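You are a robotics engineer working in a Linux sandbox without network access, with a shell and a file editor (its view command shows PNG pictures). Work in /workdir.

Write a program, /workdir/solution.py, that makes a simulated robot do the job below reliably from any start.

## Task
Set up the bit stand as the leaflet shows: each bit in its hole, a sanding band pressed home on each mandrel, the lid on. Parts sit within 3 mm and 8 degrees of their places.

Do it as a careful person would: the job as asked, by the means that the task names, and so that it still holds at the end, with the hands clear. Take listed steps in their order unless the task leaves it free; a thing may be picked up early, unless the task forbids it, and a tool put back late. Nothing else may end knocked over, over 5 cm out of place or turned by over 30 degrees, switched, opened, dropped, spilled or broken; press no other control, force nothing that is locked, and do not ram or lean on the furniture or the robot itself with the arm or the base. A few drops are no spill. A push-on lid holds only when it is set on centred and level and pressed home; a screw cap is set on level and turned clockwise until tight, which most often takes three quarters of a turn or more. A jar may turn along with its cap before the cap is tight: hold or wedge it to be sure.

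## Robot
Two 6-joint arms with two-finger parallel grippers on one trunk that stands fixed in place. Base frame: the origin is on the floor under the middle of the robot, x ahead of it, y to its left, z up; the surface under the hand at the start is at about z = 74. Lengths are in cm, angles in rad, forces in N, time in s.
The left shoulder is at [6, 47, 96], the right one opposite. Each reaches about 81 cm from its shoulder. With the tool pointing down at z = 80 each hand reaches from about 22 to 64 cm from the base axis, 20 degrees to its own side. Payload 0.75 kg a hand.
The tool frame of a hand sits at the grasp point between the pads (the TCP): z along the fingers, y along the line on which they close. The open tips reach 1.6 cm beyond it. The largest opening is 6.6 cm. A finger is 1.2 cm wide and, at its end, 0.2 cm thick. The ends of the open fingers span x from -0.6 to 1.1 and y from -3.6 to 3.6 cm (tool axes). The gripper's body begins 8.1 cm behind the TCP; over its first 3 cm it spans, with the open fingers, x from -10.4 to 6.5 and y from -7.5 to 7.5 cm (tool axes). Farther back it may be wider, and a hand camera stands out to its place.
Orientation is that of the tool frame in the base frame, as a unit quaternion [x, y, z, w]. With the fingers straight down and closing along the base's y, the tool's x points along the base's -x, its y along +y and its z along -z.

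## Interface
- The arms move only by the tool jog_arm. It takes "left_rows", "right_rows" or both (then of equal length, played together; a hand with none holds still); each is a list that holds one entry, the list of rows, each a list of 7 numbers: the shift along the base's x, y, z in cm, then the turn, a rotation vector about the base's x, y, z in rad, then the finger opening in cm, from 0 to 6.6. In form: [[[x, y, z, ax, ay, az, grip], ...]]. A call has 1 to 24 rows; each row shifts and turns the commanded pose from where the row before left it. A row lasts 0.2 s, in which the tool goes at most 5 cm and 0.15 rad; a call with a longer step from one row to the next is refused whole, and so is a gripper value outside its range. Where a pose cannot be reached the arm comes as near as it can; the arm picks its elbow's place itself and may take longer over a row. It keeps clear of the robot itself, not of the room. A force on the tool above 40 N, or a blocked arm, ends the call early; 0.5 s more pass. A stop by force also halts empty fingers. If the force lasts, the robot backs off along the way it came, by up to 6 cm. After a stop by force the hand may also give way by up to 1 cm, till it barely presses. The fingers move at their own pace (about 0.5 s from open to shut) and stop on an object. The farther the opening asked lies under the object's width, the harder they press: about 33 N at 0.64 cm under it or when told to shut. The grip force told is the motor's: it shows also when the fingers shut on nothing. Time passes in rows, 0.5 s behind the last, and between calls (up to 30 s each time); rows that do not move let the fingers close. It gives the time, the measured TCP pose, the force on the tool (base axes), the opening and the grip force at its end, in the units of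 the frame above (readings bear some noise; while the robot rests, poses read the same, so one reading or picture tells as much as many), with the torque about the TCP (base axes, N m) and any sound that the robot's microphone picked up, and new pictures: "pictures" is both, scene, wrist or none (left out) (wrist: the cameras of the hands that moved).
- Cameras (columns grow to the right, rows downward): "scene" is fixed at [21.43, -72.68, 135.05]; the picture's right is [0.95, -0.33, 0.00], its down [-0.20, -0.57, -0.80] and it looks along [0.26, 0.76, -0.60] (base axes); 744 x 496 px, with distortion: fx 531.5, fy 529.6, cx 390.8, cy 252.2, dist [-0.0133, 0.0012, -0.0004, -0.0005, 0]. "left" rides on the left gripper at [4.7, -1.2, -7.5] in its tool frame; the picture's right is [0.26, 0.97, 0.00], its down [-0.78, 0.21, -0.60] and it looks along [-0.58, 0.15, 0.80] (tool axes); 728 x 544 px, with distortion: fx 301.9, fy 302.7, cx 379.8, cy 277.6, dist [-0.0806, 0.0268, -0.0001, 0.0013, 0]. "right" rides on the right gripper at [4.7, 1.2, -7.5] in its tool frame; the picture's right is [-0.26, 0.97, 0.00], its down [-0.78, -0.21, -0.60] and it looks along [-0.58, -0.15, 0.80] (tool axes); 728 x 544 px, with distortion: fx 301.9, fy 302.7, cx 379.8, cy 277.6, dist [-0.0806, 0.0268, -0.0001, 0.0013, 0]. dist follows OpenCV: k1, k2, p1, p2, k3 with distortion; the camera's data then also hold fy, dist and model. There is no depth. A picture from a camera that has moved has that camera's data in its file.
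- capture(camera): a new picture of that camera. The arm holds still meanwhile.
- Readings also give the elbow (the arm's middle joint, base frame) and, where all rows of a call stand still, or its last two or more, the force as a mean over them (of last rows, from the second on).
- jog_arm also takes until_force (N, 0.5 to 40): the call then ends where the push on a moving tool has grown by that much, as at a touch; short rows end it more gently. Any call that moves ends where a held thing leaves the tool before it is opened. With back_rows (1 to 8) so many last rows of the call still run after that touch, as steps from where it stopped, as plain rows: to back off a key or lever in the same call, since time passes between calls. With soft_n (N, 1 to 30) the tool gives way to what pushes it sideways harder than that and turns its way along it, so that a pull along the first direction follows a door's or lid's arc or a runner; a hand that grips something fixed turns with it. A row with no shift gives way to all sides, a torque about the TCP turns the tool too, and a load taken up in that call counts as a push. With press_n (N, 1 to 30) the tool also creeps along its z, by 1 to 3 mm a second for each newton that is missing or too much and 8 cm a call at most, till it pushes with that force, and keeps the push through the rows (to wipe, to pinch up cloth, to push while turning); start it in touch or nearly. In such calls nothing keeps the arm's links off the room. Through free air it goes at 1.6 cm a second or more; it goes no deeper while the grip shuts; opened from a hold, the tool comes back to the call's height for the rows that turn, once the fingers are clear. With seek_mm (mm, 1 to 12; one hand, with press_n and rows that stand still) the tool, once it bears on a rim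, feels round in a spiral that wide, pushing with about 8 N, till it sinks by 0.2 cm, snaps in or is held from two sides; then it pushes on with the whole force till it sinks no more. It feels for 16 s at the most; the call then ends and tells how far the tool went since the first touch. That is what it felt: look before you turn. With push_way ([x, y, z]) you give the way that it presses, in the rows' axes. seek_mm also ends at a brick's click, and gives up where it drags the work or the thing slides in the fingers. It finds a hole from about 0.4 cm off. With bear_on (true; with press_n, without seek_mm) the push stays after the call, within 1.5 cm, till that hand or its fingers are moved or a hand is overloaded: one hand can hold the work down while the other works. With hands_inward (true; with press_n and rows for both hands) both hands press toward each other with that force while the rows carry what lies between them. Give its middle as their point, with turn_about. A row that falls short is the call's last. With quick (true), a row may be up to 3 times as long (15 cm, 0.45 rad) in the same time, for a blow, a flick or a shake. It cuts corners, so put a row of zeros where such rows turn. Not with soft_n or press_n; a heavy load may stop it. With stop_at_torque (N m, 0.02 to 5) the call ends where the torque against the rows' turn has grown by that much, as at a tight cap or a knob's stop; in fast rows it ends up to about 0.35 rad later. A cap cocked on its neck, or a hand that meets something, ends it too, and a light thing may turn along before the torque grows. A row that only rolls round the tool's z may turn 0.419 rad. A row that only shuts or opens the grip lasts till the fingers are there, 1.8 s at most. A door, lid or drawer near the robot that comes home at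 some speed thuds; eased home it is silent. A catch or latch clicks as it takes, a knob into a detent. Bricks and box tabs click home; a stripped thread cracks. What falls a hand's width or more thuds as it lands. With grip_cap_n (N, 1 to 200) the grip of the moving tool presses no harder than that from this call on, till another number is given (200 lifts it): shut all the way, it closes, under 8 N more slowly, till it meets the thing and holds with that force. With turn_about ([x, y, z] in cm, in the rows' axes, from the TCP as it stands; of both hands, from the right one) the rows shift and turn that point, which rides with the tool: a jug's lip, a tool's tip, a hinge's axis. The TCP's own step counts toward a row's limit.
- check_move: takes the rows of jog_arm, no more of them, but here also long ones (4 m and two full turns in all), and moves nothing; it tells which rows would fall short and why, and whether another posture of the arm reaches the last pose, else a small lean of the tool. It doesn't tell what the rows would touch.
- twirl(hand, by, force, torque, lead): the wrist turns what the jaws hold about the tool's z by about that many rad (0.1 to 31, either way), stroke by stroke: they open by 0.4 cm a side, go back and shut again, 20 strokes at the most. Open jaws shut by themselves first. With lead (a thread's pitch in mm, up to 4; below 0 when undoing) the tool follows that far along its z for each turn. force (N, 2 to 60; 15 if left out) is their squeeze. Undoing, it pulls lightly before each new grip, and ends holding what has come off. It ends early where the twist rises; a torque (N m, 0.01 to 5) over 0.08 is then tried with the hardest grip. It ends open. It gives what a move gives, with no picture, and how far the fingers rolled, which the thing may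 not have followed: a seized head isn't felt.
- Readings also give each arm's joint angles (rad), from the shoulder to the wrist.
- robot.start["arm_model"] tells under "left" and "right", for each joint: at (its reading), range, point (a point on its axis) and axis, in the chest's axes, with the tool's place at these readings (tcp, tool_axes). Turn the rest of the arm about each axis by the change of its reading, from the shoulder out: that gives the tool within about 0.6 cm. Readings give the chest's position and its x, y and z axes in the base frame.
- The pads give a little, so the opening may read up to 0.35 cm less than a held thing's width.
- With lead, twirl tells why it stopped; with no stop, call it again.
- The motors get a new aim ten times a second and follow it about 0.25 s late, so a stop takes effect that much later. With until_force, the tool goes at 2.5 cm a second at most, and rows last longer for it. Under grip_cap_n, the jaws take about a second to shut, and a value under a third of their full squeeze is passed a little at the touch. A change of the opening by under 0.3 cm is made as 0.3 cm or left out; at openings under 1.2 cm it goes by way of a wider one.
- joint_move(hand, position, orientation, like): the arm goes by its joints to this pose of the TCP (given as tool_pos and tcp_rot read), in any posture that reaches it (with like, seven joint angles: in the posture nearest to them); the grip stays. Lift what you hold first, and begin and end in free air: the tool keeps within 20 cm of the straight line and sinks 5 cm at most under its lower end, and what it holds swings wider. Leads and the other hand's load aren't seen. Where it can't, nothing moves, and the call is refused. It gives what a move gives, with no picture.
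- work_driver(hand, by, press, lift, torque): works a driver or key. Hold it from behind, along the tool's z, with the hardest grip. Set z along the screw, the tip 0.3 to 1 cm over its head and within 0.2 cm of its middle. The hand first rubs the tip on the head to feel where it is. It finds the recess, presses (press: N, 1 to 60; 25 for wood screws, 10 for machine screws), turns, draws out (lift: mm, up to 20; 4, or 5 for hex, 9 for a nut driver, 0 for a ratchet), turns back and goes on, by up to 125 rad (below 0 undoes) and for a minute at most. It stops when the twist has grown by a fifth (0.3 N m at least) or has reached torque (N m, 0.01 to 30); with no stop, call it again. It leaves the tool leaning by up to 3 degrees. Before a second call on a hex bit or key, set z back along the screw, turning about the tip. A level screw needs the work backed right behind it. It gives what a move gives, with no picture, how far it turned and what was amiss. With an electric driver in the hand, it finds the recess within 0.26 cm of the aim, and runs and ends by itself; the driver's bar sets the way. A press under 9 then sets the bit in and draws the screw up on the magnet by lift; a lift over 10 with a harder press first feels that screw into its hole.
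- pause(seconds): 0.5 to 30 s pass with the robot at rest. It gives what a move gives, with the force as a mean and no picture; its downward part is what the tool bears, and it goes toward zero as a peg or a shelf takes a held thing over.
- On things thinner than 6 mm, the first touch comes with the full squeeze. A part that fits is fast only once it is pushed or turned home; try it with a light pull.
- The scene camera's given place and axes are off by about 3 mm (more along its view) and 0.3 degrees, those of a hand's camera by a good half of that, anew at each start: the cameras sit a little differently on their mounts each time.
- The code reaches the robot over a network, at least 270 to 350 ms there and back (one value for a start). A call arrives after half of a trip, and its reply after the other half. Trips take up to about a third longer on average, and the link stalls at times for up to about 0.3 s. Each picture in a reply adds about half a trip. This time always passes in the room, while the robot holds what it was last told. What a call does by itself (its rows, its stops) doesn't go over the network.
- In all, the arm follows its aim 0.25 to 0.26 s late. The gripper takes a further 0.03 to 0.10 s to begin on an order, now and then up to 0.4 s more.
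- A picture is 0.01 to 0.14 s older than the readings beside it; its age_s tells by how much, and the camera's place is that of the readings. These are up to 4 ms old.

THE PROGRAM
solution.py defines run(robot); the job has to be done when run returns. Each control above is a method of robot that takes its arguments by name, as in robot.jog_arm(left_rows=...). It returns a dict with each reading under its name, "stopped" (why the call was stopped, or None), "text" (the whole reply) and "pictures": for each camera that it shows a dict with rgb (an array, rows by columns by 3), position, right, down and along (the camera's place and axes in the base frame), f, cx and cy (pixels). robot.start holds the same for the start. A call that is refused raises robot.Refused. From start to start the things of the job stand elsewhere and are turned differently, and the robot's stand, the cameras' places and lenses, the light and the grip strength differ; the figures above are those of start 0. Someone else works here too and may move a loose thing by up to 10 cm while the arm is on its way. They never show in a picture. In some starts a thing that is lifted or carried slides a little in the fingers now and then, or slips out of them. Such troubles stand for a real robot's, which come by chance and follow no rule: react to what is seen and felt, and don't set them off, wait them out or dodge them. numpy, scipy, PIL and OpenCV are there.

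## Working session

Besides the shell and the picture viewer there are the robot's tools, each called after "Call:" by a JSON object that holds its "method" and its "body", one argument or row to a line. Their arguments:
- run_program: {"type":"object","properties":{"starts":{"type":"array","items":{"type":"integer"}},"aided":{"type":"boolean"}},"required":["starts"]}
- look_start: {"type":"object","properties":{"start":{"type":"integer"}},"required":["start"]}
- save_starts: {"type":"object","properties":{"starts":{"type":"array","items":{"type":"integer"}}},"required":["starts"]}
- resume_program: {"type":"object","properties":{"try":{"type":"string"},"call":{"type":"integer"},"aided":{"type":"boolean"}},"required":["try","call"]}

Start 0 reads:
time_s: 0.0
left_tool_pos: [32.19, 14.59, 105.16]
left_tcp_rot: [0.001, 1.0, 0.006, -0.004]
left_contact_force: [0.3, -1.1, -0.2]
left_ft_torque: [0.0, 0.01, -0.03]
left_grip_width: 6.59
left_grasp_force: 0.0
left_joint angles: [0.892, 0.206, 0.0, 1.332, -0.002, 1.618, 0.888]
left_elbow: [13.5, 37.7, 124.09]
right_tool_pos: [32.59, -13.45, 102.82]
right_tcp_rot: [-0.002, 1.0, -0.007, -0.005]
right_contact_force: [-0.3, -0.2, 0.9]
right_ft_torque: [0.02, 0.01, 0.02]
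right_grip_width: 6.59
right_grasp_force: 0.1
right_joint angles: [0.901, 0.25, 0.0, 1.347, 0.0, 1.562, 0.895]
right_elbow: [14.19, -36.7, 123.6]
chest position: [-0.0, -0.0, 95.98]
chest axes: [[1.0, 0.0, 0.0], [0.0, 1.0, 0.0], [0.0, 0.0, 1.0]]
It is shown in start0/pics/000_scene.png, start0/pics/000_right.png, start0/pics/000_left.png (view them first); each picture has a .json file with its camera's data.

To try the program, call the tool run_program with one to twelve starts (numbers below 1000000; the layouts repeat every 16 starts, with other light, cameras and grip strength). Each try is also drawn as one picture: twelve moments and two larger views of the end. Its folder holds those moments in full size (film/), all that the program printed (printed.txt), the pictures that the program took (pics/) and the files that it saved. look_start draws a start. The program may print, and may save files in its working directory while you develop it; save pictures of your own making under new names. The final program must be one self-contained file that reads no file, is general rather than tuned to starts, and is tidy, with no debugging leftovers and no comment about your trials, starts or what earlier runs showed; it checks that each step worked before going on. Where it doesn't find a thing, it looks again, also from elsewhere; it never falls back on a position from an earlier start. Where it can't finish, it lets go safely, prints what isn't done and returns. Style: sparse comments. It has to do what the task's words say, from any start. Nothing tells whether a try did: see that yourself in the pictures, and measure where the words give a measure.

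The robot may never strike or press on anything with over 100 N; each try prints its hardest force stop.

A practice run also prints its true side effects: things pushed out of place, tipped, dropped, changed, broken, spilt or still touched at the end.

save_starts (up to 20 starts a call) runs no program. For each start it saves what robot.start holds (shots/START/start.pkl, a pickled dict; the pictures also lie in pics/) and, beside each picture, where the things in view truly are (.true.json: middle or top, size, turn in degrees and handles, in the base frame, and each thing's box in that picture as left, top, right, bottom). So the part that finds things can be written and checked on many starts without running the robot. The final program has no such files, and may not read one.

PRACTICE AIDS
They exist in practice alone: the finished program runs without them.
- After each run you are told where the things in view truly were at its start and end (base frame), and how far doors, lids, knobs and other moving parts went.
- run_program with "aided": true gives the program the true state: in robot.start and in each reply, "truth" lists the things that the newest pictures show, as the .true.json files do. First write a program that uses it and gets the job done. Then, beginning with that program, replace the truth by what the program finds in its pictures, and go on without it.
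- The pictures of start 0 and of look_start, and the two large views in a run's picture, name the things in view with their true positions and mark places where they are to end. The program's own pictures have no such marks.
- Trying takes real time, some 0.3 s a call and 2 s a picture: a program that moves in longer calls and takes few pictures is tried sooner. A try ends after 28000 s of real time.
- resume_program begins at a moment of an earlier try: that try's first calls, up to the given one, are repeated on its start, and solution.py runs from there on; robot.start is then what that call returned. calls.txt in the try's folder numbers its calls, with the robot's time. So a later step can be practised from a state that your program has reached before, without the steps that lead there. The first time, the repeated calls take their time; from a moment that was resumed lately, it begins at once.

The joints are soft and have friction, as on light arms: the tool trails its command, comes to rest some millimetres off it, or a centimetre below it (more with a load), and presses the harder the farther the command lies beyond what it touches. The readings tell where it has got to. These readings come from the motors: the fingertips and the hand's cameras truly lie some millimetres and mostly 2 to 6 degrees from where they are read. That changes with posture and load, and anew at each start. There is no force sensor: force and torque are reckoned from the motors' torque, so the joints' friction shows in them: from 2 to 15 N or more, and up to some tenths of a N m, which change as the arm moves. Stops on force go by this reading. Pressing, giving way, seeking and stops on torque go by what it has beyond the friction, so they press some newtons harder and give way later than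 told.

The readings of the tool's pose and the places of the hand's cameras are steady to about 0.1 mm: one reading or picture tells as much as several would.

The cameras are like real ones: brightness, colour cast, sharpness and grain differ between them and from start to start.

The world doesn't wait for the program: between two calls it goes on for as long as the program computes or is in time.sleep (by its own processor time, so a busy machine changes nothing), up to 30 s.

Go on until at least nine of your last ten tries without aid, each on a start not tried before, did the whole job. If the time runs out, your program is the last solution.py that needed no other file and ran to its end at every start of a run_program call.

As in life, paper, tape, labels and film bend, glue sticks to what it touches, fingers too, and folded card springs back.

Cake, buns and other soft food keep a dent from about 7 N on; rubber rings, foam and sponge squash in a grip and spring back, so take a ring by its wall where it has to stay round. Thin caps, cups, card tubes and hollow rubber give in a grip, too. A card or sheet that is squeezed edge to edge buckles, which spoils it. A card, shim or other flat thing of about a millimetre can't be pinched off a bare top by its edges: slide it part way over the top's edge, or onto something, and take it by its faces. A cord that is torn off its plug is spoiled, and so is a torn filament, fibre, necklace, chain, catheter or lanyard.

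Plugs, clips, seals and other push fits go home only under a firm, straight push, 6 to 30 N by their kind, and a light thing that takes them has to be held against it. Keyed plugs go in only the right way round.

```bash
cd /workdir; ls -laR . | head -50; cat start0/pics/*.json; nproc; free -g; python3 -c "import cv2, scipy, numpy; print(cv2.__version__, scipy.__version__, numpy.__version__)"
```

```text
.:
total 16
drwxr-xr-x  4 agent agent 4096 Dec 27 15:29 .
drwxr-xr-x 22 root  root  4096 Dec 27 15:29 ..
drwxr-xr-x  2 agent agent 4096 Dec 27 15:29 pics
drwxr-xr-x  3 agent agent 4096 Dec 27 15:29 start0

./pics:
total 8
drwxr-xr-x 2 agent agent 4096 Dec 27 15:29 .
drwxr-xr-x 4 agent agent 4096 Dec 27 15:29 ..

./start0:
total 12
drwxr-xr-x 3 agent agent 4096 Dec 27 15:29 .
drwxr-xr-x 4 agent agent 4096 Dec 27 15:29 ..
drwxr-xr-x 2 agent agent 4096 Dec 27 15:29 pics

./start0/pics:
total 1360
drwxr-xr-x 2 agent agent   4096 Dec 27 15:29 .
drwxr-xr-x 3 agent agent   4096 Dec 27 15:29 ..
-rw-r--r-- 1 agent agent    273 Jan  1  1970 000_left.json
-rw-r--r-- 1 agent agent 442289 Jan  1  1970 000_left.png
-rw-r--r-- 1 agent agent    277 Jan  1  1970 000_right.json
-rw-r--r-- 1 agent agent 445110 Jan  1  1970 000_right.png
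-rw-r--r-- 1 agent agent    277 Jan  1  1970 000_scene.json
-rw-r--r-- 1 agent agent 480940 Jan  1  1970 000_scene.png
{"position": [27.53, 13.25, 112.61], "right": [-0.255, 0.9668, 0.0141], "down": [0.7801, 0.1971, 0.5938], "along": [0.5713, 0.1625, -0.8045], "f": 301.9, "cx": 379.8, "cy": 277.6, "fy": 302.7, "dist": [-0.0806, 0.0268, -0.0001, 0.0013, 0], "model": "radial", "age_s": 0.05}{"position": [27.92, -12.11, 110.52], "right": [0.2512, 0.9678, -0.0145], "down": [0.7821, -0.1941, 0.5921], "along": [0.5703, -0.1601, -0.8058], "f": 301.9, "cx": 379.8, "cy": 277.6, "fy": 302.7, "dist": [-0.0806, 0.0268, -0.0001, 0.0013, 0], "model": "radial", "age_s": 0.05}{"position": [21.43, -72.68, 135.05], "right": [0.9454, -0.3259, 0.0], "down": [-0.1953, -0.5665, -0.8006], "along": [0.2609, 0.7569, -0.5992], "f": 531.5, "cx": 390.8, "cy": 252.2, "fy": 529.6, "dist": [-0.0133, 0.0012, -0.0004, -0.0005, 0], "model": "radial", "age_s": 0.083}2
               total        used        free      shared  buff/cache   available
Mem:               3           0           3           0           0           3
Swap:              0           0           0
4.12.0 1.16.1 2.3.5
```

View /workdir/start0/pics/000_scene.png

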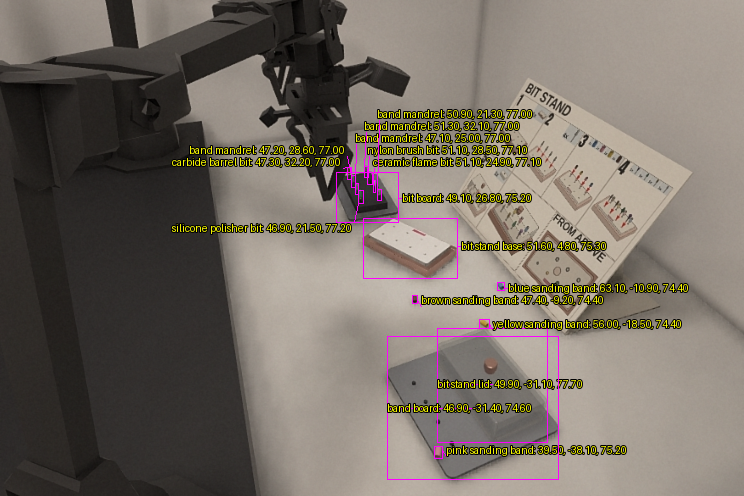

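View /workdir/start0/pics/000_right.png

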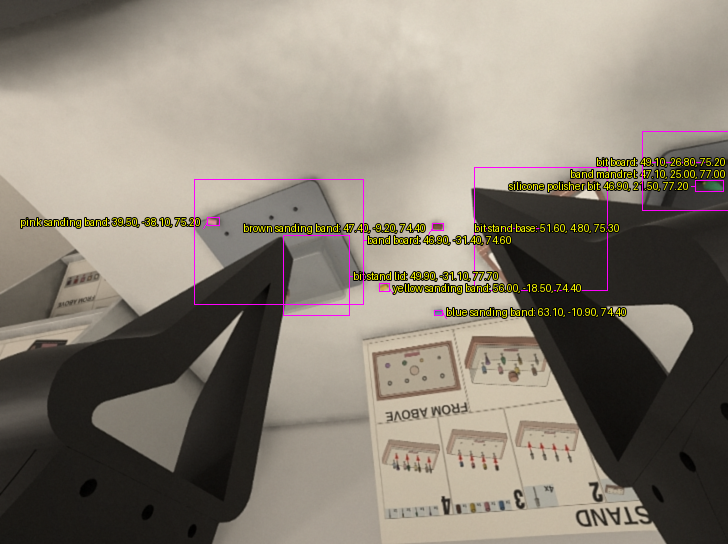

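View /workdir/start0/pics/000_left.png

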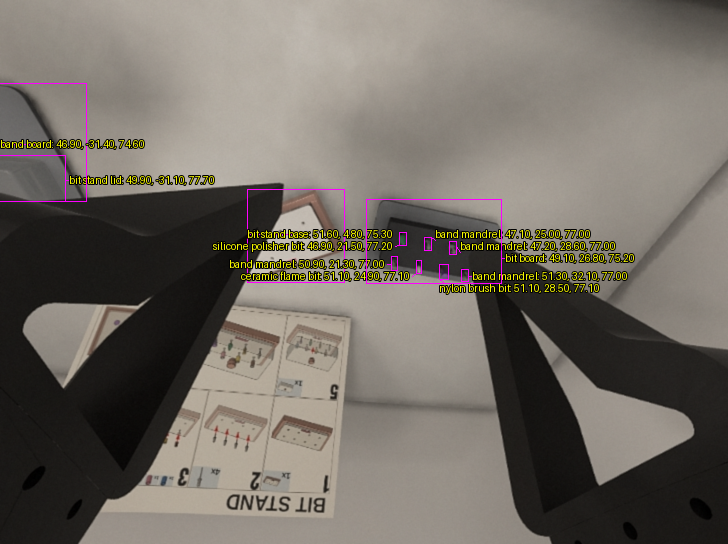

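Call:
{"method": "save_starts", "body": {
  "starts": [0,1,2,3,4,5,6,7,8,9,10,11,12,13,14,15]
}}

```text
shots/0: start.pkl, pics/000_scene.true.json, pics/000_right.true.json, pics/000_left.true.json
shots/1: start.pkl, pics/000_scene.true.json, pics/000_right.true.json, pics/000_left.true.json
shots/2: start.pkl, pics/000_scene.true.json, pics/000_right.true.json, pics/000_left.true.json
shots/3: start.pkl, pics/000_scene.true.json, pics/000_right.true.json, pics/000_left.true.json
shots/4: start.pkl, pics/000_scene.true.json, pics/000_right.true.json, pics/000_left.true.json
shots/5: start.pkl, pics/000_scene.true.json, pics/000_right.true.json, pics/000_left.true.json
shots/6: start.pkl, pics/000_scene.true.json, pics/000_right.true.json, pics/000_left.true.json
shots/7: start.pkl, pics/000_scene.true.json, pics/000_right.true.json, pics/000_left.true.json
shots/8: start.pkl, pics/000_scene.true.json, pics/000_right.true.json, pics/000_left.true.json
shots/9: start.pkl, pics/000_scene.true.json, pics/000_right.true.json, pics/000_left.true.json
shots/10: start.pkl, pics/000_scene.true.json, pics/000_right.true.json, pics/000_left.true.json
shots/11: start.pkl, pics/000_scene.true.json, pics/000_right.true.json, pics/000_left.true.json
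shots/12: start.pkl, pics/000_scene.true.json, pics/000_right.true.json, pics/000_left.true.json
shots/13: start.pkl, pics/000_scene.true.json, pics/000_right.true.json, pics/000_left.true.json
shots/14: start.pkl, pics/000_scene.true.json, pics/000_right.true.json, pics/000_left.true.json
shots/15: start.pkl, pics/000_scene.true.json, pics/000_right.true.json, pics/000_left.true.json
```

```bash
cd /workdir; ls shots/0 shots/0/pics; cat shots/0/pics/000_scene.true.json; python3 -c "
import pickle
d=pickle.load(open('shots/0/start.pkl','rb'))
for k,v in d.items():
    if k=='pictures':
        for c,p in v.items(): print(c,{a:(b if a!='rgb' else b.shape) for a,b in p.items()})
    else: print(k,repr(v))
"
```

```text
shots/0:
pics
start.pkl

shots/0/pics:
000_left.json
000_left.png
000_left.true.json
000_right.json
000_right.png
000_right.true.json
000_scene.json
000_scene.png
000_scene.true.json
{"time_s": 0.0, "things": [{"name": "bit stand base", "centre": [51.6, 4.8, 75.3], "size": [16.0, 9.2, 2.6], "yaw": 120.0, "tilt": 0, "foot_top_z": [74.0, 76.6], "box": [363, 218, 457, 278]}, {"name": "ceramic flame bit", "centre": [51.1, 24.9, 77.1], "size": [0.6, 0.6, 4.2], "yaw": -92.0, "tilt": 0, "foot_top_z": [75.0, 79.2], "box": [373, 180, 375, 192]}, {"name": "carbide barrel bit", "centre": [47.3, 32.2, 77.0], "size": [0.7, 0.7, 4.1], "yaw": -92.0, "tilt": 0, "foot_top_z": [75.0, 79.1], "box": [347, 167, 351, 179]}, {"name": "silicone polisher bit", "centre": [46.9, 21.5, 77.2], "size": [0.9, 0.9, 4.3], "yaw": -92.0, "tilt": 2, "foot_top_z": [75.0, 79.3], "box": [358, 190, 363, 203]}, {"name": "nylon brush bit", "centre": [51.1, 28.5, 77.1], "size": [1.0, 1.0, 4.2], "yaw": -92.0, "tilt": 2, "foot_top_z": [75.0, 79.3], "box": [367, 172, 372, 184]}, {"name": "band mandrel",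 "centre": [47.2, 28.6, 77.0], "size": [0.8, 0.8, 4.0], "yaw": -92.0, "tilt": 0, "foot_top_z": [75.0, 79.0], "box": [351, 175, 355, 187]}, {"name": "band mandrel", "centre": [47.1, 25.0, 77.0], "size": [0.8, 0.8, 4.0], "yaw": -92.0, "tilt": 0, "foot_top_z": [75.0, 79.0], "box": [355, 183, 358, 194]}, {"name": "band mandrel", "centre": [51.3, 32.1, 77.0], "size": [0.8, 0.8, 4.0], "yaw": -92.0, "tilt": 0, "foot_top_z": [75.0, 79.0], "box": [364, 166, 368, 177]}, {"name": "band mandrel", "centre": [50.9, 21.3, 77.0], "size": [0.8, 0.8, 4.0], "yaw": -92.0, "tilt": 0, "foot_top_z": [75.0, 79.0], "box": [377, 189, 381, 200]}, {"name": "bit stand lid", "centre": [49.9, -31.1, 77.7], "size": [15.1, 8.3, 5.8], "yaw": -84.0, "tilt": 0, "foot_top_z": [74.8, 80.6], "box": [437, 328, 547, 442]}, {"name": "brown sanding band", "centre": [47.4, -9.2, 74.4], "size": [0.8, 0.8, 1.3], "yaw": -19.0, "tilt": 90, "foot_top_z": [74.0, 74.8], "box": [412, 295, 417, 303]}, {"name": "yellow sanding band", "centre": [56.0, -18.5, 74.4], "size": [0.8, 0.8, 1.3], "yaw": 22.0, "tilt": 90, "foot_top_z": [74.0, 74.8], "box": [479, 319, 489, 328]}, {"name": "pink sanding band", "centre": [39.5, -38.1, 75.2], "size": [0.8, 0.8, 1.3], "yaw": 148.0, "tilt": 90, "foot_top_z": [74.8, 75.6], "box": [434, 446, 442, 458]}, {"name": "blue sanding band", "centre": [63.1, -10.9, 74.4], "size": [0.8, 0.8, 1.3], "yaw": -5.0, "tilt": 90, "foot_top_z": [74.0, 74.8], "box": [497, 282, 504, 290]}, {"name": "bit board", "centre": [49.1, 26.8, 75.2], "size": [18.0, 11.0, 2.4], "yaw": -92.0, "tilt": 0, "foot_top_z": [74.0, 76.4], "box": [336, 172, 398, 222]}, {"name": "band board", "centre": [46.9, -31.4, 74.6], "size": [19.0, 17.0, 1.2], "yaw": -84.0, "tilt": 0, "foot_top_z": [74.0, 75.2], "box": [387, 336, 558, 479]}]}stopped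 None
text 'time_s: 0.0\nleft_tool_pos: [32.19, 14.59, 105.16]\nleft_tcp_rot: [0.001, 1.0, 0.006, -0.004]\nleft_contact_force: [0.3, -1.1, -0.2]\nleft_ft_torque: [0.0, 0.01, -0.03]\nleft_grip_width: 6.59\nleft_grasp_force: 0.0\nleft_joint angles: [0.892, 0.206, 0.0, 1.332, -0.002, 1.618, 0.888]\nleft_elbow: [13.5, 37.7, 124.09]\nright_tool_pos: [32.59, -13.45, 102.82]\nright_tcp_rot: [-0.002, 1.0, -0.007, -0.005]\nright_contact_force: [-0.3, -0.2, 0.9]\nright_ft_torque: [0.02, 0.01, 0.02]\nright_grip_width: 6.59\nright_grasp_force: 0.1\nright_joint angles: [0.901, 0.25, 0.0, 1.347, 0.0, 1.562, 0.895]\nright_elbow: [14.19, -36.7, 123.6]\nchest position: [-0.0, -0.0, 95.98]\nchest axes: [[1.0, 0.0, 0.0], [0.0, 1.0, 0.0], [0.0, 0.0, 1.0]]'
time_s 0.0
left_tool_pos [32.19, 14.59, 105.16]
left_tcp_rot [0.001, 1.0, 0.006, -0.004]
left_contact_force [0.3, -1.1, -0.2]
left_ft_torque [0.0, 0.01, -0.03]
left_grip_width 6.59
left_grasp_force 0.0
left_joint angles [0.892, 0.206, 0.0, 1.332, -0.002, 1.618, 0.888]
left_elbow [13.5, 37.7, 124.09]
right_tool_pos [32.59, -13.45, 102.82]
right_tcp_rot [-0.002, 1.0, -0.007, -0.005]
right_contact_force [-0.3, -0.2, 0.9]
right_ft_torque [0.02, 0.01, 0.02]
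right_grip_width 6.59
right_grasp_force 0.1
right_joint angles [0.901, 0.25, 0.0, 1.347, 0.0, 1.562, 0.895]
right_elbow [14.19, -36.7, 123.6]
chest position [-0.0, -0.0, 95.98]
chest axes [[1.0, 0.0, 0.0], [0.0, 1.0, 0.0], [0.0, 0.0, 1.0]]
scene {'position': array([ 21.43, -72.68, 135.05]), 'right': array([ 0.9454, -0.3259,  0.    ]), 'down': array([-0.1953, -0.5665, -0.8006]), 'along': array([ 0.2609,  0.7569, -0.5992]), 'f': 531.5, 'cx': 390.8, 'cy': 252.2, 'fy': 529.6, 'dist': array([-0.0133,  0.0012, -0.0004, -0.0005,  0.    ]), 'model': 'radial', 'age_s': 0.083, 'rgb': (496, 744, 3)}
right {'position': array([ 27.92, -12.11, 110.52]), 'right': array([ 0.2512,  0.9678, -0.0145]), 'down': array([ 0.7821, -0.1941,  0.5921]), 'along': array([ 0.5703, -0.1601, -0.8058]), 'f': 301.9, 'cx': 379.8, 'cy': 277.6, 'fy': 302.7, 'dist': array([-0.0806,  0.0268, -0.0001,  0.0013,  0.    ]), 'model': 'radial', 'age_s': 0.05, 'rgb': (544, 728, 3)}
left {'position': array([ 27.53,  13.25, 112.61]), 'right': array([-0.255 ,  0.9668,  0.0141]), 'down': array([0.7801, 0.1971, 0.5938]), 'along': array([ 0.5713,  0.1625, -0.8045]), 'f': 301.9, 'cx': 379.8, 'cy': 277.6, 'fy': 302.7, 'dist': array([-0.0806,  0.0268, -0.0001,  0.0013,  0.    ]), 'model': 'radial', 'age_s': 0.05, 'rgb': (544, 728, 3)}
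arm_model {'left': {'at': [0.89134, 0.20682, 0.0, 1.33134, -0.00087, 1.61844, 0.88855], 'range': [[-3.05433, 3.05433], [-1.81514, 1.22173], [0.0, 0.0], [0.03491, 3.10669], [-3.05433, 3.05433], [-1.8326, 2.19911], [-3.05433, 3.05433]], 'point': [[6.0, 47.0, -4.81], [6.0, 47.0, 0.0], [6.0, 47.0, 0.0], [13.53, 37.67, 28.14], [26.09, 22.12, 28.79], [32.37, 14.35, 29.12], [32.28, 14.48, 18.65]], 'axis': [[0.0, 0.0, -1.0], [0.7779, 0.6284, 0.0], [0.0, 0.0, 0.0], [0.7779, 0.6284, 0.0], [-0.628, 0.7775, -0.0327], [0.7779, 0.6284, 0.0009], [0.0086, -0.0122, 0.9999]], 'slides': [False, False, False, False, False, False, False], 'tcp': [32.21, 14.59, 9.15], 'tool_axes': [[-1.0, 0.0019, 0.0079], [0.002, 0.9999, 0.0122], [-0.0078, 0.0122, -0.9999]]}, 'right': {'at': [0.90042, 0.24923, 0.0, 1.34792, 0.00017, 1.56137, 0.8957], 'range': [[-3.05433, 3.05433], [-1.81514, 1.22173], [0.0, 0.0], [0.03491, 3.10669], [-3.05433, 3.05433], [-1.8326, 2.19911], [-3.05433, 3.05433]], 'point': [[6.0, -47.0, -4.8], [6.0, -47.0, 0.0], [6.0, -47.0, 0.0], [14.18, -36.68, 27.6], [26.6, -21.01, 27.07], [32.81, -13.18, 26.81], [32.7, -13.32, 16.34]], 'axis': [[0.0, 0.0, 1.0], [-0.7836, 0.6212, 0.0], [0.0, 0.0, 0.0], [-0.7836, 0.6212, 0.0], [0.621, 0.7834, -0.0264], [-0.7836, 0.6212, 0.0001], [-0.0107, -0.0133, -0.9999]], 'slides': [False, False, False, False, False, False, False], 'tcp': [32.61, -13.44, 6.84], 'tool_axes': [[-0.9999, -0.004, 0.01], [-0.0041, 0.9999, -0.0132], [-0.0099, -0.0133, -0.9999]]}}
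```

```bash
cd /workdir; mkdir -p v; python3 -c "
import cv2, numpy as np
for g in range(4):
    ims=[cv2.imread(f'shots/{g*4+i}/pics/000_scene.png') for i in range(4)]
    print([i.shape for i in ims])
    cv2.imwrite(f'v/sc{g}.png',np.vstack([np.hstack(ims[:2]),np.hstack(ims[2:])]))
"
```

```text
[(496, 744, 3), (496, 744, 3), (496, 744, 3), (496, 744, 3)]
[(496, 744, 3), (496, 744, 3), (496, 744, 3), (496, 744, 3)]
[(496, 744, 3), (496, 744, 3), (496, 744, 3), (496, 744, 3)]
[(496, 744, 3), (496, 744, 3), (496, 744, 3), (496, 744, 3)]
```

View /workdir/v/sc0.png

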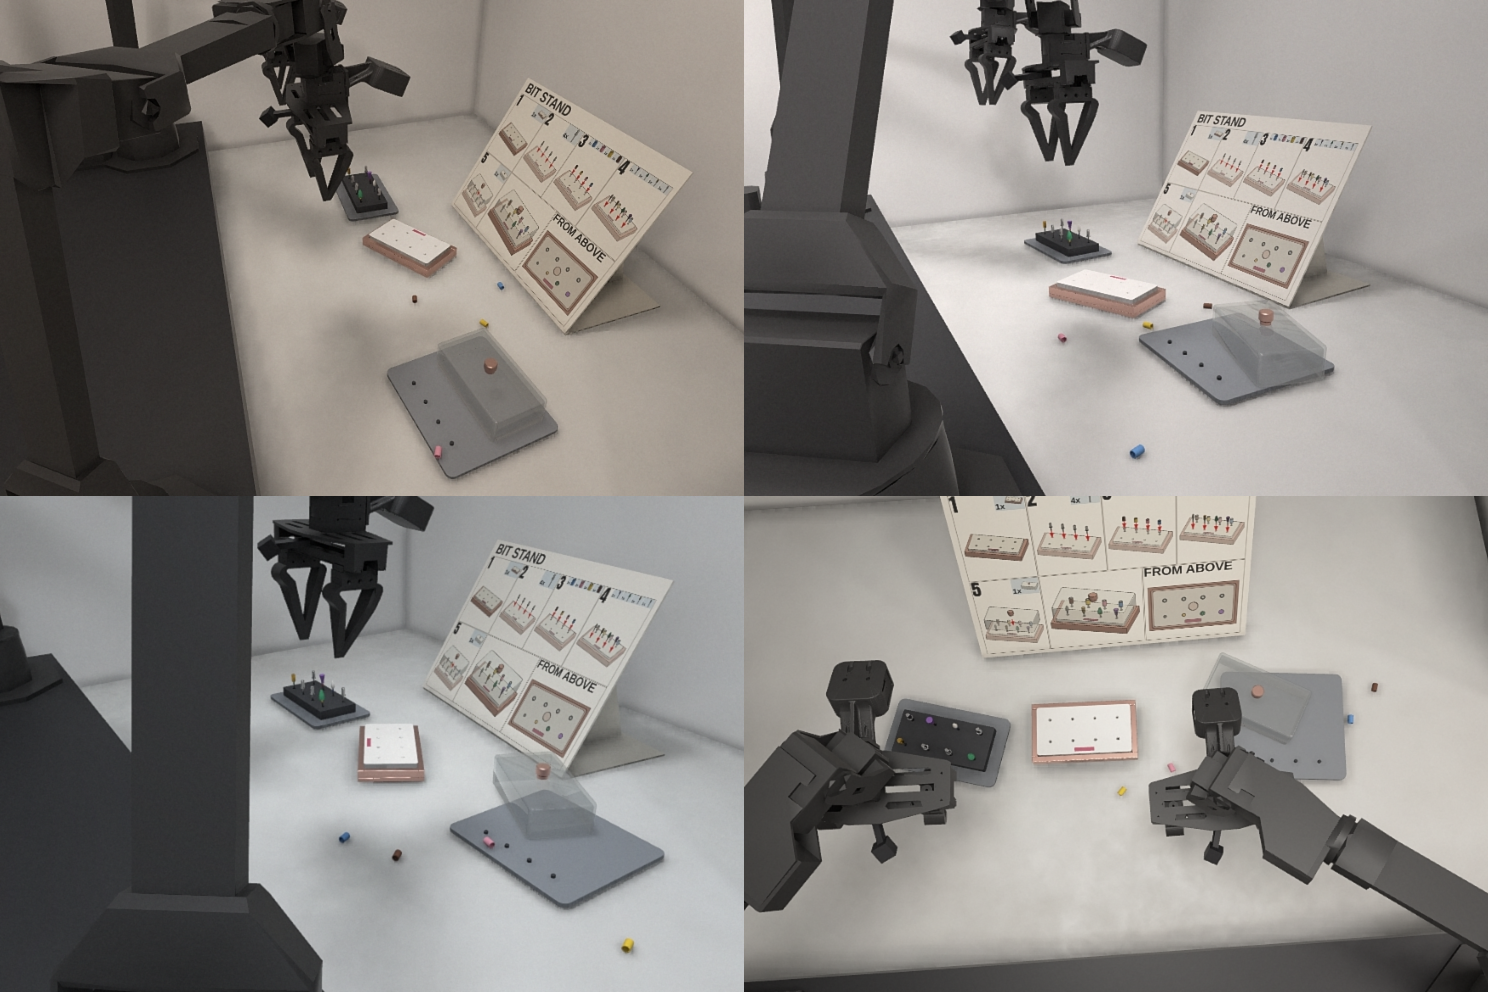

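View /workdir/v/sc1.png

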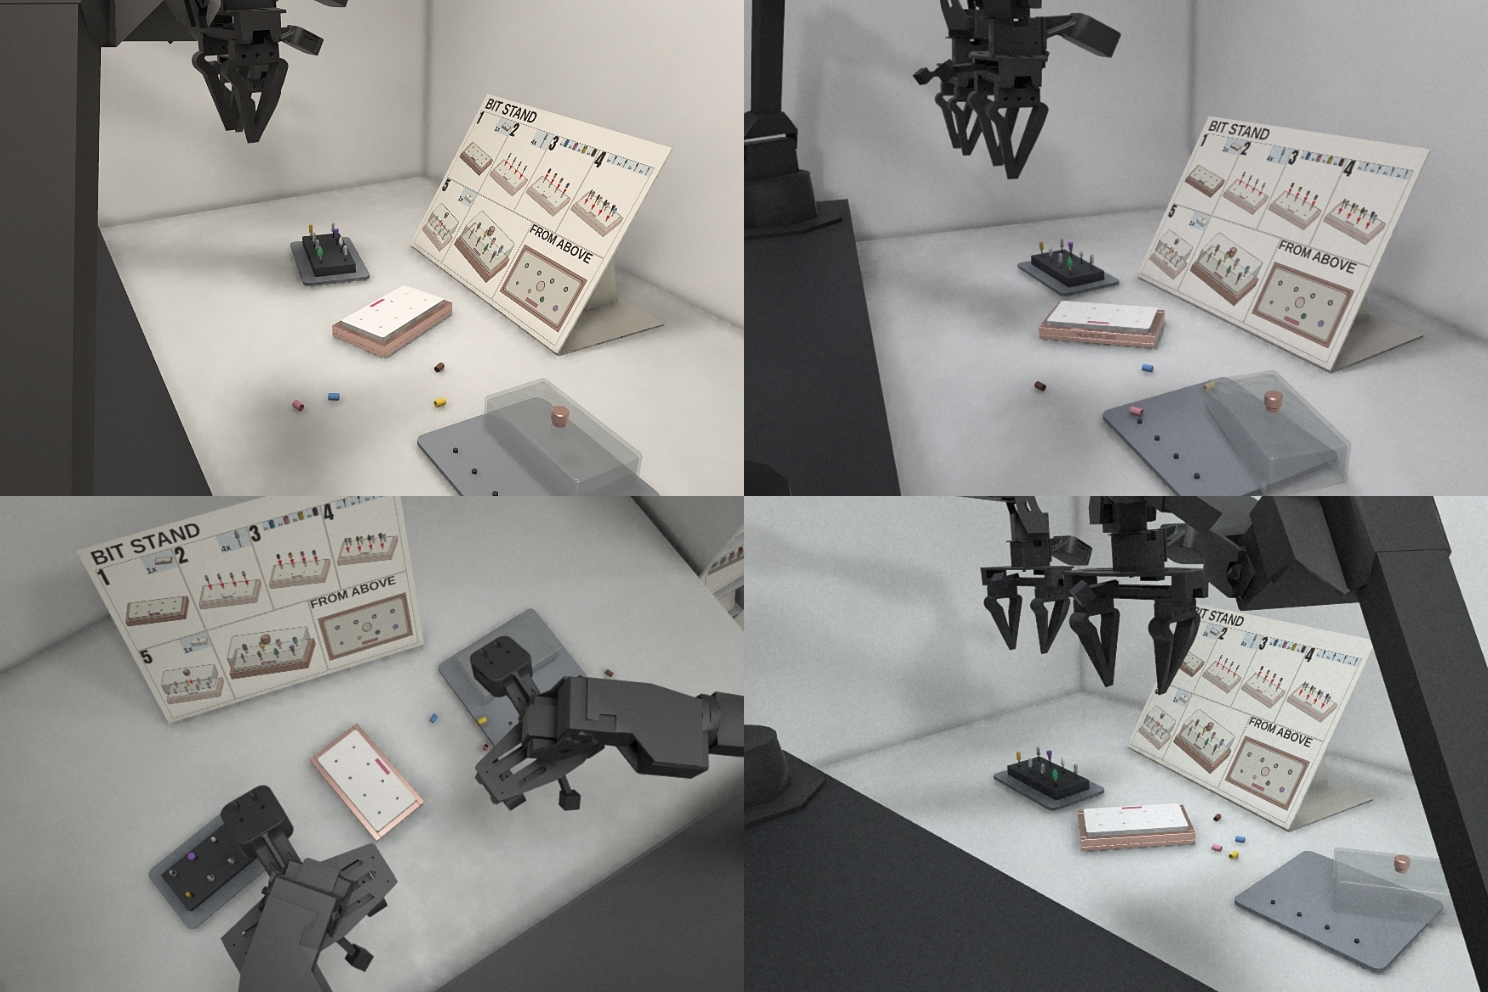

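View /workdir/v/sc2.png

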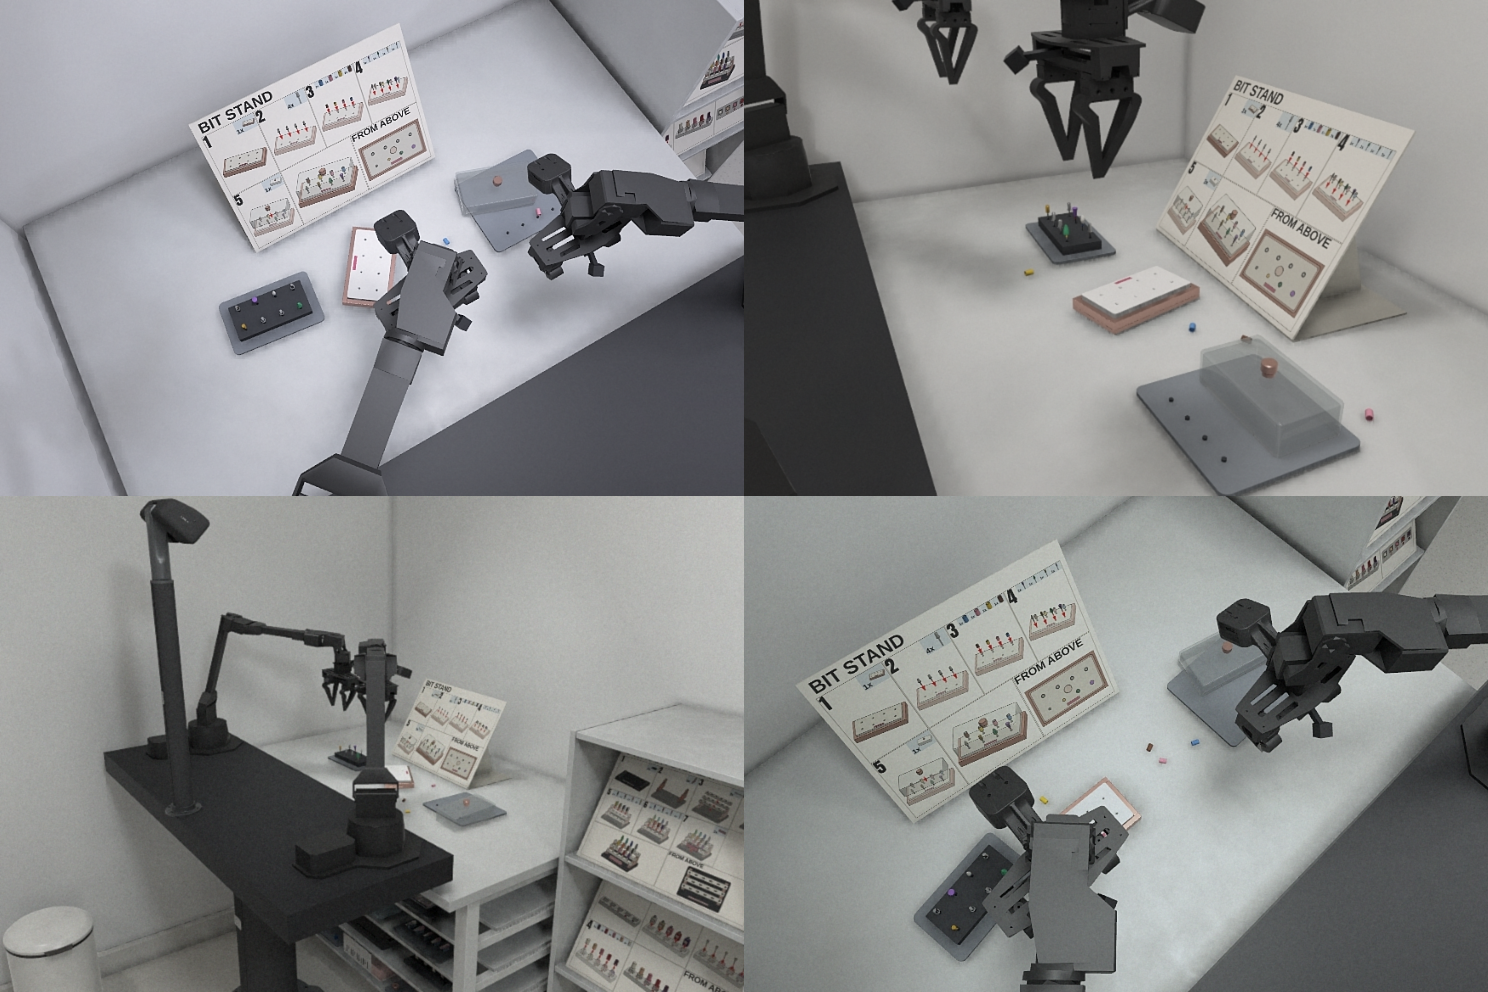

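View /workdir/v/sc3.png

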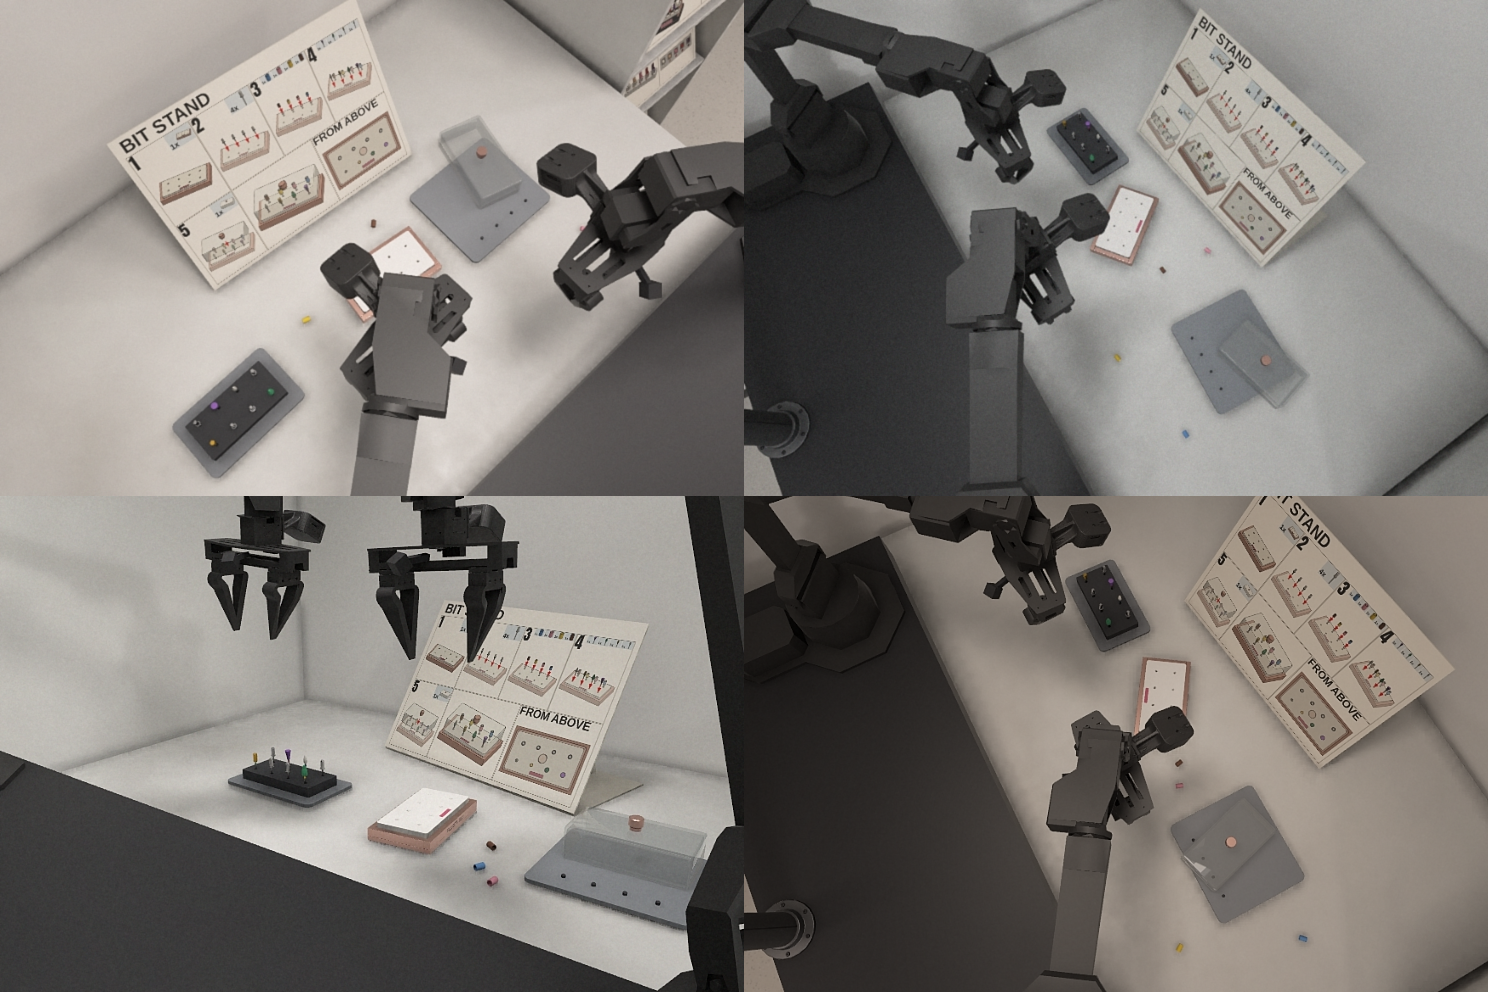

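```bash
cd /workdir; python3 -c "
import json,pickle
for s in range(16):
    T={}
    for c in ['scene','left','right']:
        for t in json.load(open(f'shots/{s}/pics/000_{c}.true.json'))['things']:
            T[(t['name'],tuple(t['centre']))]=t
    d=pickle.load(open(f'shots/{s}/start.pkl','rb'))
    print('---',s,d['left_tool_pos'],d['right_tool_pos'],'cam',d['scene']['position'],d['scene']['f'],d['left']['f'],d['left']['rgb'].shape, d['chest position'])
    for k,t in sorted(T.items()):
        if 'mandrel' in k[0] or k[0].endswith(' bit'): continue
        print('  ',t['name'][:14],t['centre'],t['yaw'],t['tilt'],end=';')
    print()
    print('   other:',set(k for t in T.values() for k in t.keys())-{'name','centre','size','yaw','tilt','foot_top_z','box'}, len(T))
"
```

```text
Traceback (most recent call last):
  File "<string>", line 9, in <module>
    print('---',s,d['left_tool_pos'],d['right_tool_pos'],'cam',d['scene']['position'],d['scene']['f'],d['left']['f'],d['left']['rgb'].shape, d['chest position'])
                                                               ~^^^^^^^^^
KeyError: 'scene'
```

Call:
{"method": "look_start", "body": {
  "start": 3
}}

```text
time_s: 0.0
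left_tool_pos: [35.04, 22.75, 107.74]
left_tcp_rot: [0.001, 1.0, 0.005, -0.006]
left_contact_force: [0.1, 0.2, -0.1]
left_ft_torque: [-0.02, -0.01, -0.05]
left_grip_width: 6.59
left_grasp_force: 0.1
left_joint angles: [0.696, 0.077, 0.0, 1.417, 0.0, 1.665, 0.693]
left_elbow: [12.31, 41.71, 125.4]
right_tool_pos: [33.52, -10.78, 97.88]
right_tcp_rot: [-0.002, 1.0, -0.006, -0.005]
right_contact_force: [0.2, 0.3, 0.2]
right_ft_torque: [0.01, -0.01, 0.03]
right_grip_width: 6.59
right_grasp_force: 0.1
right_joint angles: [0.92, 0.358, 0.0, 1.351, 0.0, 1.449, 0.916]
right_elbow: [15.69, -34.19, 121.99]
chest position: [0.01, 0.0, 96.0]
chest axes: [[1.0, 0.0, 0.0], [0.0, 1.0, 0.0], [0.0, 0.0, 1.0]]
pictures: runs/002_start3/pics/000_scene.png, runs/002_start3/pics/000_right.png, runs/002_start3/pics/000_left.png
```

```bash
cd /workdir; python3 -c "
import json,pickle
for s in range(16):
    T={}
    for c in ['scene','left','right']:
        for t in json.load(open(f'shots/{s}/pics/000_{c}.true.json'))['things']:
            T[(t['name'],tuple(t['centre']))]=t
    d=pickle.load(open(f'shots/{s}/start.pkl','rb')); P=d['pictures']
    print('---',s,d['left_tool_pos'],d['right_tool_pos'],'cam',P['scene']['position'],P['scene']['f'],P['left']['f'],P['left']['rgb'].shape, d['chest position'],len(T))
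    for k,t in sorted(T.items()):
        if 'mandrel' in k[0] or k[0].endswith(' bit'): continue
        print(' ',t['name'].replace('sanding band','').replace('bit stand ',''),*t['centre'],int(t['yaw']),t['tilt'],end=';')
    print()
"
```

```text
--- 0 [32.19, 14.59, 105.16] [32.59, -13.45, 102.82] cam [ 21.43 -72.68 135.05] 531.5 301.9 (544, 728, 3) [-0.0, -0.0, 95.98] 16
  band board 46.9 -31.4 74.6 -84 0;  bit board 49.1 26.8 75.2 -92 0;  base 51.6 4.8 75.3 120 0;  lid 49.9 -31.1 77.7 -84 0;  blue  63.1 -10.9 74.4 -5 90;  brown  47.4 -9.2 74.4 -19 90;  pink  39.5 -38.1 75.2 148 90;  yellow  56.0 -18.5 74.4 22 90;
--- 1 [34.89, 22.91, 104.53] [34.18, -8.23, 99.6] cam [  7.81 -76.72 108.41] 601.6 301.9 (544, 728, 3) [0.01, -0.01, 95.99] 16
  band board 51.0 -21.8 74.6 -90 0;  bit board 50.4 32.1 75.2 -84 0;  base 45.7 3.4 75.3 119 0;  lid 53.6 -24.8 77.7 75 0;  blue  30.9 -34.2 74.4 -70 90;  brown  57.4 -7.3 74.4 48 90;  pink  33.9 -7.6 74.4 -2 90;  yellow  45.9 -9.4 74.4 26 90;
--- 2 [30.5, 18.01, 107.68] [33.96, -9.28, 99.96] cam [  1.12 -67.96 118.35] 689.3 301.9 (544, 728, 3) [0.01, -0.0, 96.01] 16
  band board 56.0 -21.8 74.6 -90 0;  bit board 54.7 32.8 75.2 -91 0;  base 53.4 8.6 75.3 -123 0;  lid 60.1 -15.4 77.7 64 0;  blue  36.2 -7.1 74.4 115 90;  brown  39.1 -13.8 74.4 -52 90;  pink  48.7 -18.6 75.2 170 90;  yellow  48.4 -38.5 74.4 -68 90;
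--- 3 [35.04, 22.75, 107.74] [33.52, -10.78, 97.88] cam [ 21.71  -0.86 177.3 ] 689.3 301.9 (544, 728, 3) [0.01, 0.0, 96.0] 16
  band board 50.1 -25.3 74.6 -95 0;  bit board 50.8 26.6 75.2 -106 0;  base 50.9 5.3 75.3 -91 0;  lid 53.9 -20.9 77.7 61 0;  blue  50.3 -36.0 74.4 80 90;  brown  55.2 -40.5 74.4 70 90;  pink  44.5 -7.6 74.4 -68 90;  yellow  41.3 0.1 74.4 -133 90;
--- 4 [39.04, 27.12, 100.27] [28.22, -5.9, 108.4] cam [ 10.27 -69.39 122.15] 689.3 301.9 (544, 728, 3) [-0.01, 0.02, 96.02] 16
  bit board 52.3 31.6 75.2 -104 0;  base 51.6 6.6 75.3 -157 0;  leaflet 76.8 9.4 87.3 -93 0;  lid 52.2 -27.1 77.7 -91 0;  blue  36.6 -5.9 74.4 -120 90;  brown  51.0 -6.4 74.4 117 90;  pink  32.2 -5.5 74.4 -166 90;  yellow  47.1 -12.9 74.4 -86 90;
--- 5 [32.84, 12.81, 100.59] [32.46, -13.82, 102.44] cam [ 16.47 -80.7  114.17] 689.3 301.9 (544, 728, 3) [-0.02, 0.02, 95.99] 16
  band board 48.8 -27.6 74.6 -85 0;  bit board 50.6 26.3 75.2 -81 0;  base 48.2 2.4 75.3 -34 0;  lid 52.7 -32.0 77.7 -97 0;  blue  48.8 -11.1 74.4 46 90;  brown  35.3 -10.2 74.4 22 90;  pink  42.8 -21.1 75.2 -142 90;  yellow  52.7 -19.7 75.2 103 90;
--- 6 [31.33, 16.36, 107.11] [33.42, -11.23, 103.14] cam [ 25.52  11.81 175.84] 689.3 301.9 (544, 728, 3) [-0.01, 0.02, 96.01] 16
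  band board 50.3 -26.5 74.6 -88 0;  bit board 49.4 27.1 75.2 -81 0;  base 48.1 2.4 75.3 8 0;  lid 53.3 -26.4 77.7 -88 0;  blue  51.4 -11.8 74.4 26 90;  brown  43.1 -39.6 74.4 111 90;  pink  43.2 -16.0 74.6 -2 0;  yellow  46.9 -17.7 75.2 -7 90;
--- 7 [40.89, 28.07, 101.29] [28.72, -1.87, 104.39] cam [-19.21 -45.33 121.12] 689.3 301.9 (544, 728, 3) [0.01, -0.01, 96.02] 16
  band board 48.7 -17.1 74.6 -92 0;  bit board 49.5 35.9 75.2 -97 0;  base 46.6 13.7 75.3 139 0;  lid 53.4 -22.2 77.7 -62 0;  blue  54.5 0.8 74.4 -159 90;  brown  58.0 7.2 74.4 -76 90;  pink  50.4 1.8 74.4 8 90;  yellow  50.2 -1.1 74.4 -91 90;
--- 8 [30.6, 17.65, 107.21] [28.42, -5.04, 106.44] cam [  7.85  36.68 200.18] 689.3 301.9 (544, 728, 3) [-0.0, -0.01, 95.99] 15
  band board 51.0 -16.8 74.6 -90 0;  bit board 53.2 36.8 75.2 -96 0;  base 51.9 15.9 75.3 145 0;  lid 54.1 -13.8 77.7 72 0;  blue  49.8 0.1 74.4 -86 90;  brown  55.3 4.1 74.4 74 90;  pink  46.0 -19.2 75.2 -109 90;  yellow  43.3 -1.4 74.4 123 90;
--- 9 [31.84, 15.29, 106.55] [35.77, -21.45, 104.3] cam [ 14.06 -77.22 120.92] 689.3 301.9 (544, 728, 3) [0.01, -0.0, 95.99] 16
  band board 50.6 -27.5 74.6 -89 0;  bit board 50.8 26.8 75.2 -92 0;  base 51.7 1.0 75.3 -164 0;  lid 53.6 -27.5 77.7 -89 0;  blue  55.2 -8.6 74.4 145 90;  brown  60.0 -14.3 74.4 28 90;  pink  63.4 -33.1 74.4 139 90;  yellow  40.6 16.8 74.4 99 90;
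--- 10 [37.98, 17.11, 99.31] [33.89, -9.48, 101.63] cam [ -76.7  -161.91  153.1 ] 689.3 301.9 (544, 728, 3) [0.0, -0.01, 95.99] 16
  band board 52.2 -26.8 74.6 -94 0;  bit board 50.3 27.4 75.2 -89 0;  base 51.6 4.3 75.3 58 0;  leaflet 74.2 4.6 87.3 -93 0;  lid 47.1 -33.0 77.6 179 5;  blue  41.0 -2.6 74.4 -77 90;  brown  42.1 -11.3 74.4 123 90;  pink  57.2 -7.3 74.4 -80 90;  yellow  37.8 -18.7 74.4 -124 90;
--- 11 [35.73, 21.69, 104.9] [33.51, -11.15, 104.84] cam [ 22.93  22.86 173.2 ] 610.5 301.9 (544, 728, 3) [0.01, 0.01, 96.0] 16
  band board 48.7 -26.3 74.6 -89 0;  bit board 50.8 31.2 75.2 -81 0;  base 46.8 11.3 75.3 -92 0;  lid 53.2 -27.9 77.7 77 0;  blue  45.5 -12.9 74.4 -23 90;  brown  50.3 -6.4 74.4 -155 90;  pink  46.9 -6.3 74.4 -55 90;  yellow  55.5 13.3 74.4 96 90;
--- 12 [33.43, 11.16, 101.79] [27.08, -10.06, 106.94] cam [ 22.71  24.99 175.02] 642.3 301.9 (544, 728, 3) [-0.0, 0.0, 96.01] 16
  band board 51.0 -21.8 74.6 -90 0;  bit board 49.6 31.8 75.2 -87 0;  base 51.1 0.0 75.3 -96 0;  lid 55.5 -25.7 77.7 165 0;  blue  30.9 -37.9 74.4 -155 90;  brown  59.7 -4.6 74.4 -137 90;  pink  34.8 -31.0 74.4 125 90;  yellow  54.1 14.9 74.4 -15 90;
--- 13 [32.65, 13.44, 102.99] [27.29, -9.34, 106.04] cam [ 27.14 -33.32 172.36] 510.0 301.9 (544, 728, 3) [-0.01, -0.01, 95.99] 15
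  band board 52.7 -27.9 74.6 -94 0;  bit board 52.0 26.6 75.2 -86 0;  base 48.9 5.2 75.3 37 0;  lid 55.2 -33.1 77.7 103 0;  blue  36.5 -36.0 74.4 -180 90;  brown  50.2 -7.3 74.4 3 90;  pink  60.4 -8.5 74.4 17 90;  yellow  33.1 -17.6 74.4 8 90;
--- 14 [36.95, 19.45, 102.4] [33.8, -10.0, 102.88] cam [-25.83 -46.74 114.89] 689.3 301.9 (544, 728, 3) [0.01, -0.01, 96.01] 15
  band board 50.7 -26.9 74.6 -89 0;  bit board 49.1 26.4 75.2 -90 0;  base 48.9 0.5 75.3 7 0;  lid 53.7 -26.8 77.7 -89 0;  blue  42.1 -11.9 74.4 -117 90;  brown  48.0 -10.4 74.4 -33 90;  pink  39.7 -14.9 74.4 84 90;
--- 15 [35.66, 21.73, 103.67] [34.69, -5.83, 95.78] cam [ 29.05 -22.54 176.74] 574.1 301.9 (544, 728, 3) [-0.0, -0.0, 96.01] 16
  band board 49.1 -22.3 74.6 -90 0;  bit board 51.1 31.8 75.2 -92 0;  base 51.1 8.8 75.3 -124 0;  lid 48.0 -20.4 77.7 15 0;  blue  51.7 -40.1 74.4 -135 90;  brown  47.9 -3.3 74.4 -78 90;  pink  46.0 -7.0 74.4 72 90;  yellow  32.5 -31.6 74.4 -58 90;
```

View /workdir/runs/002_start3/pics/000_scene.png

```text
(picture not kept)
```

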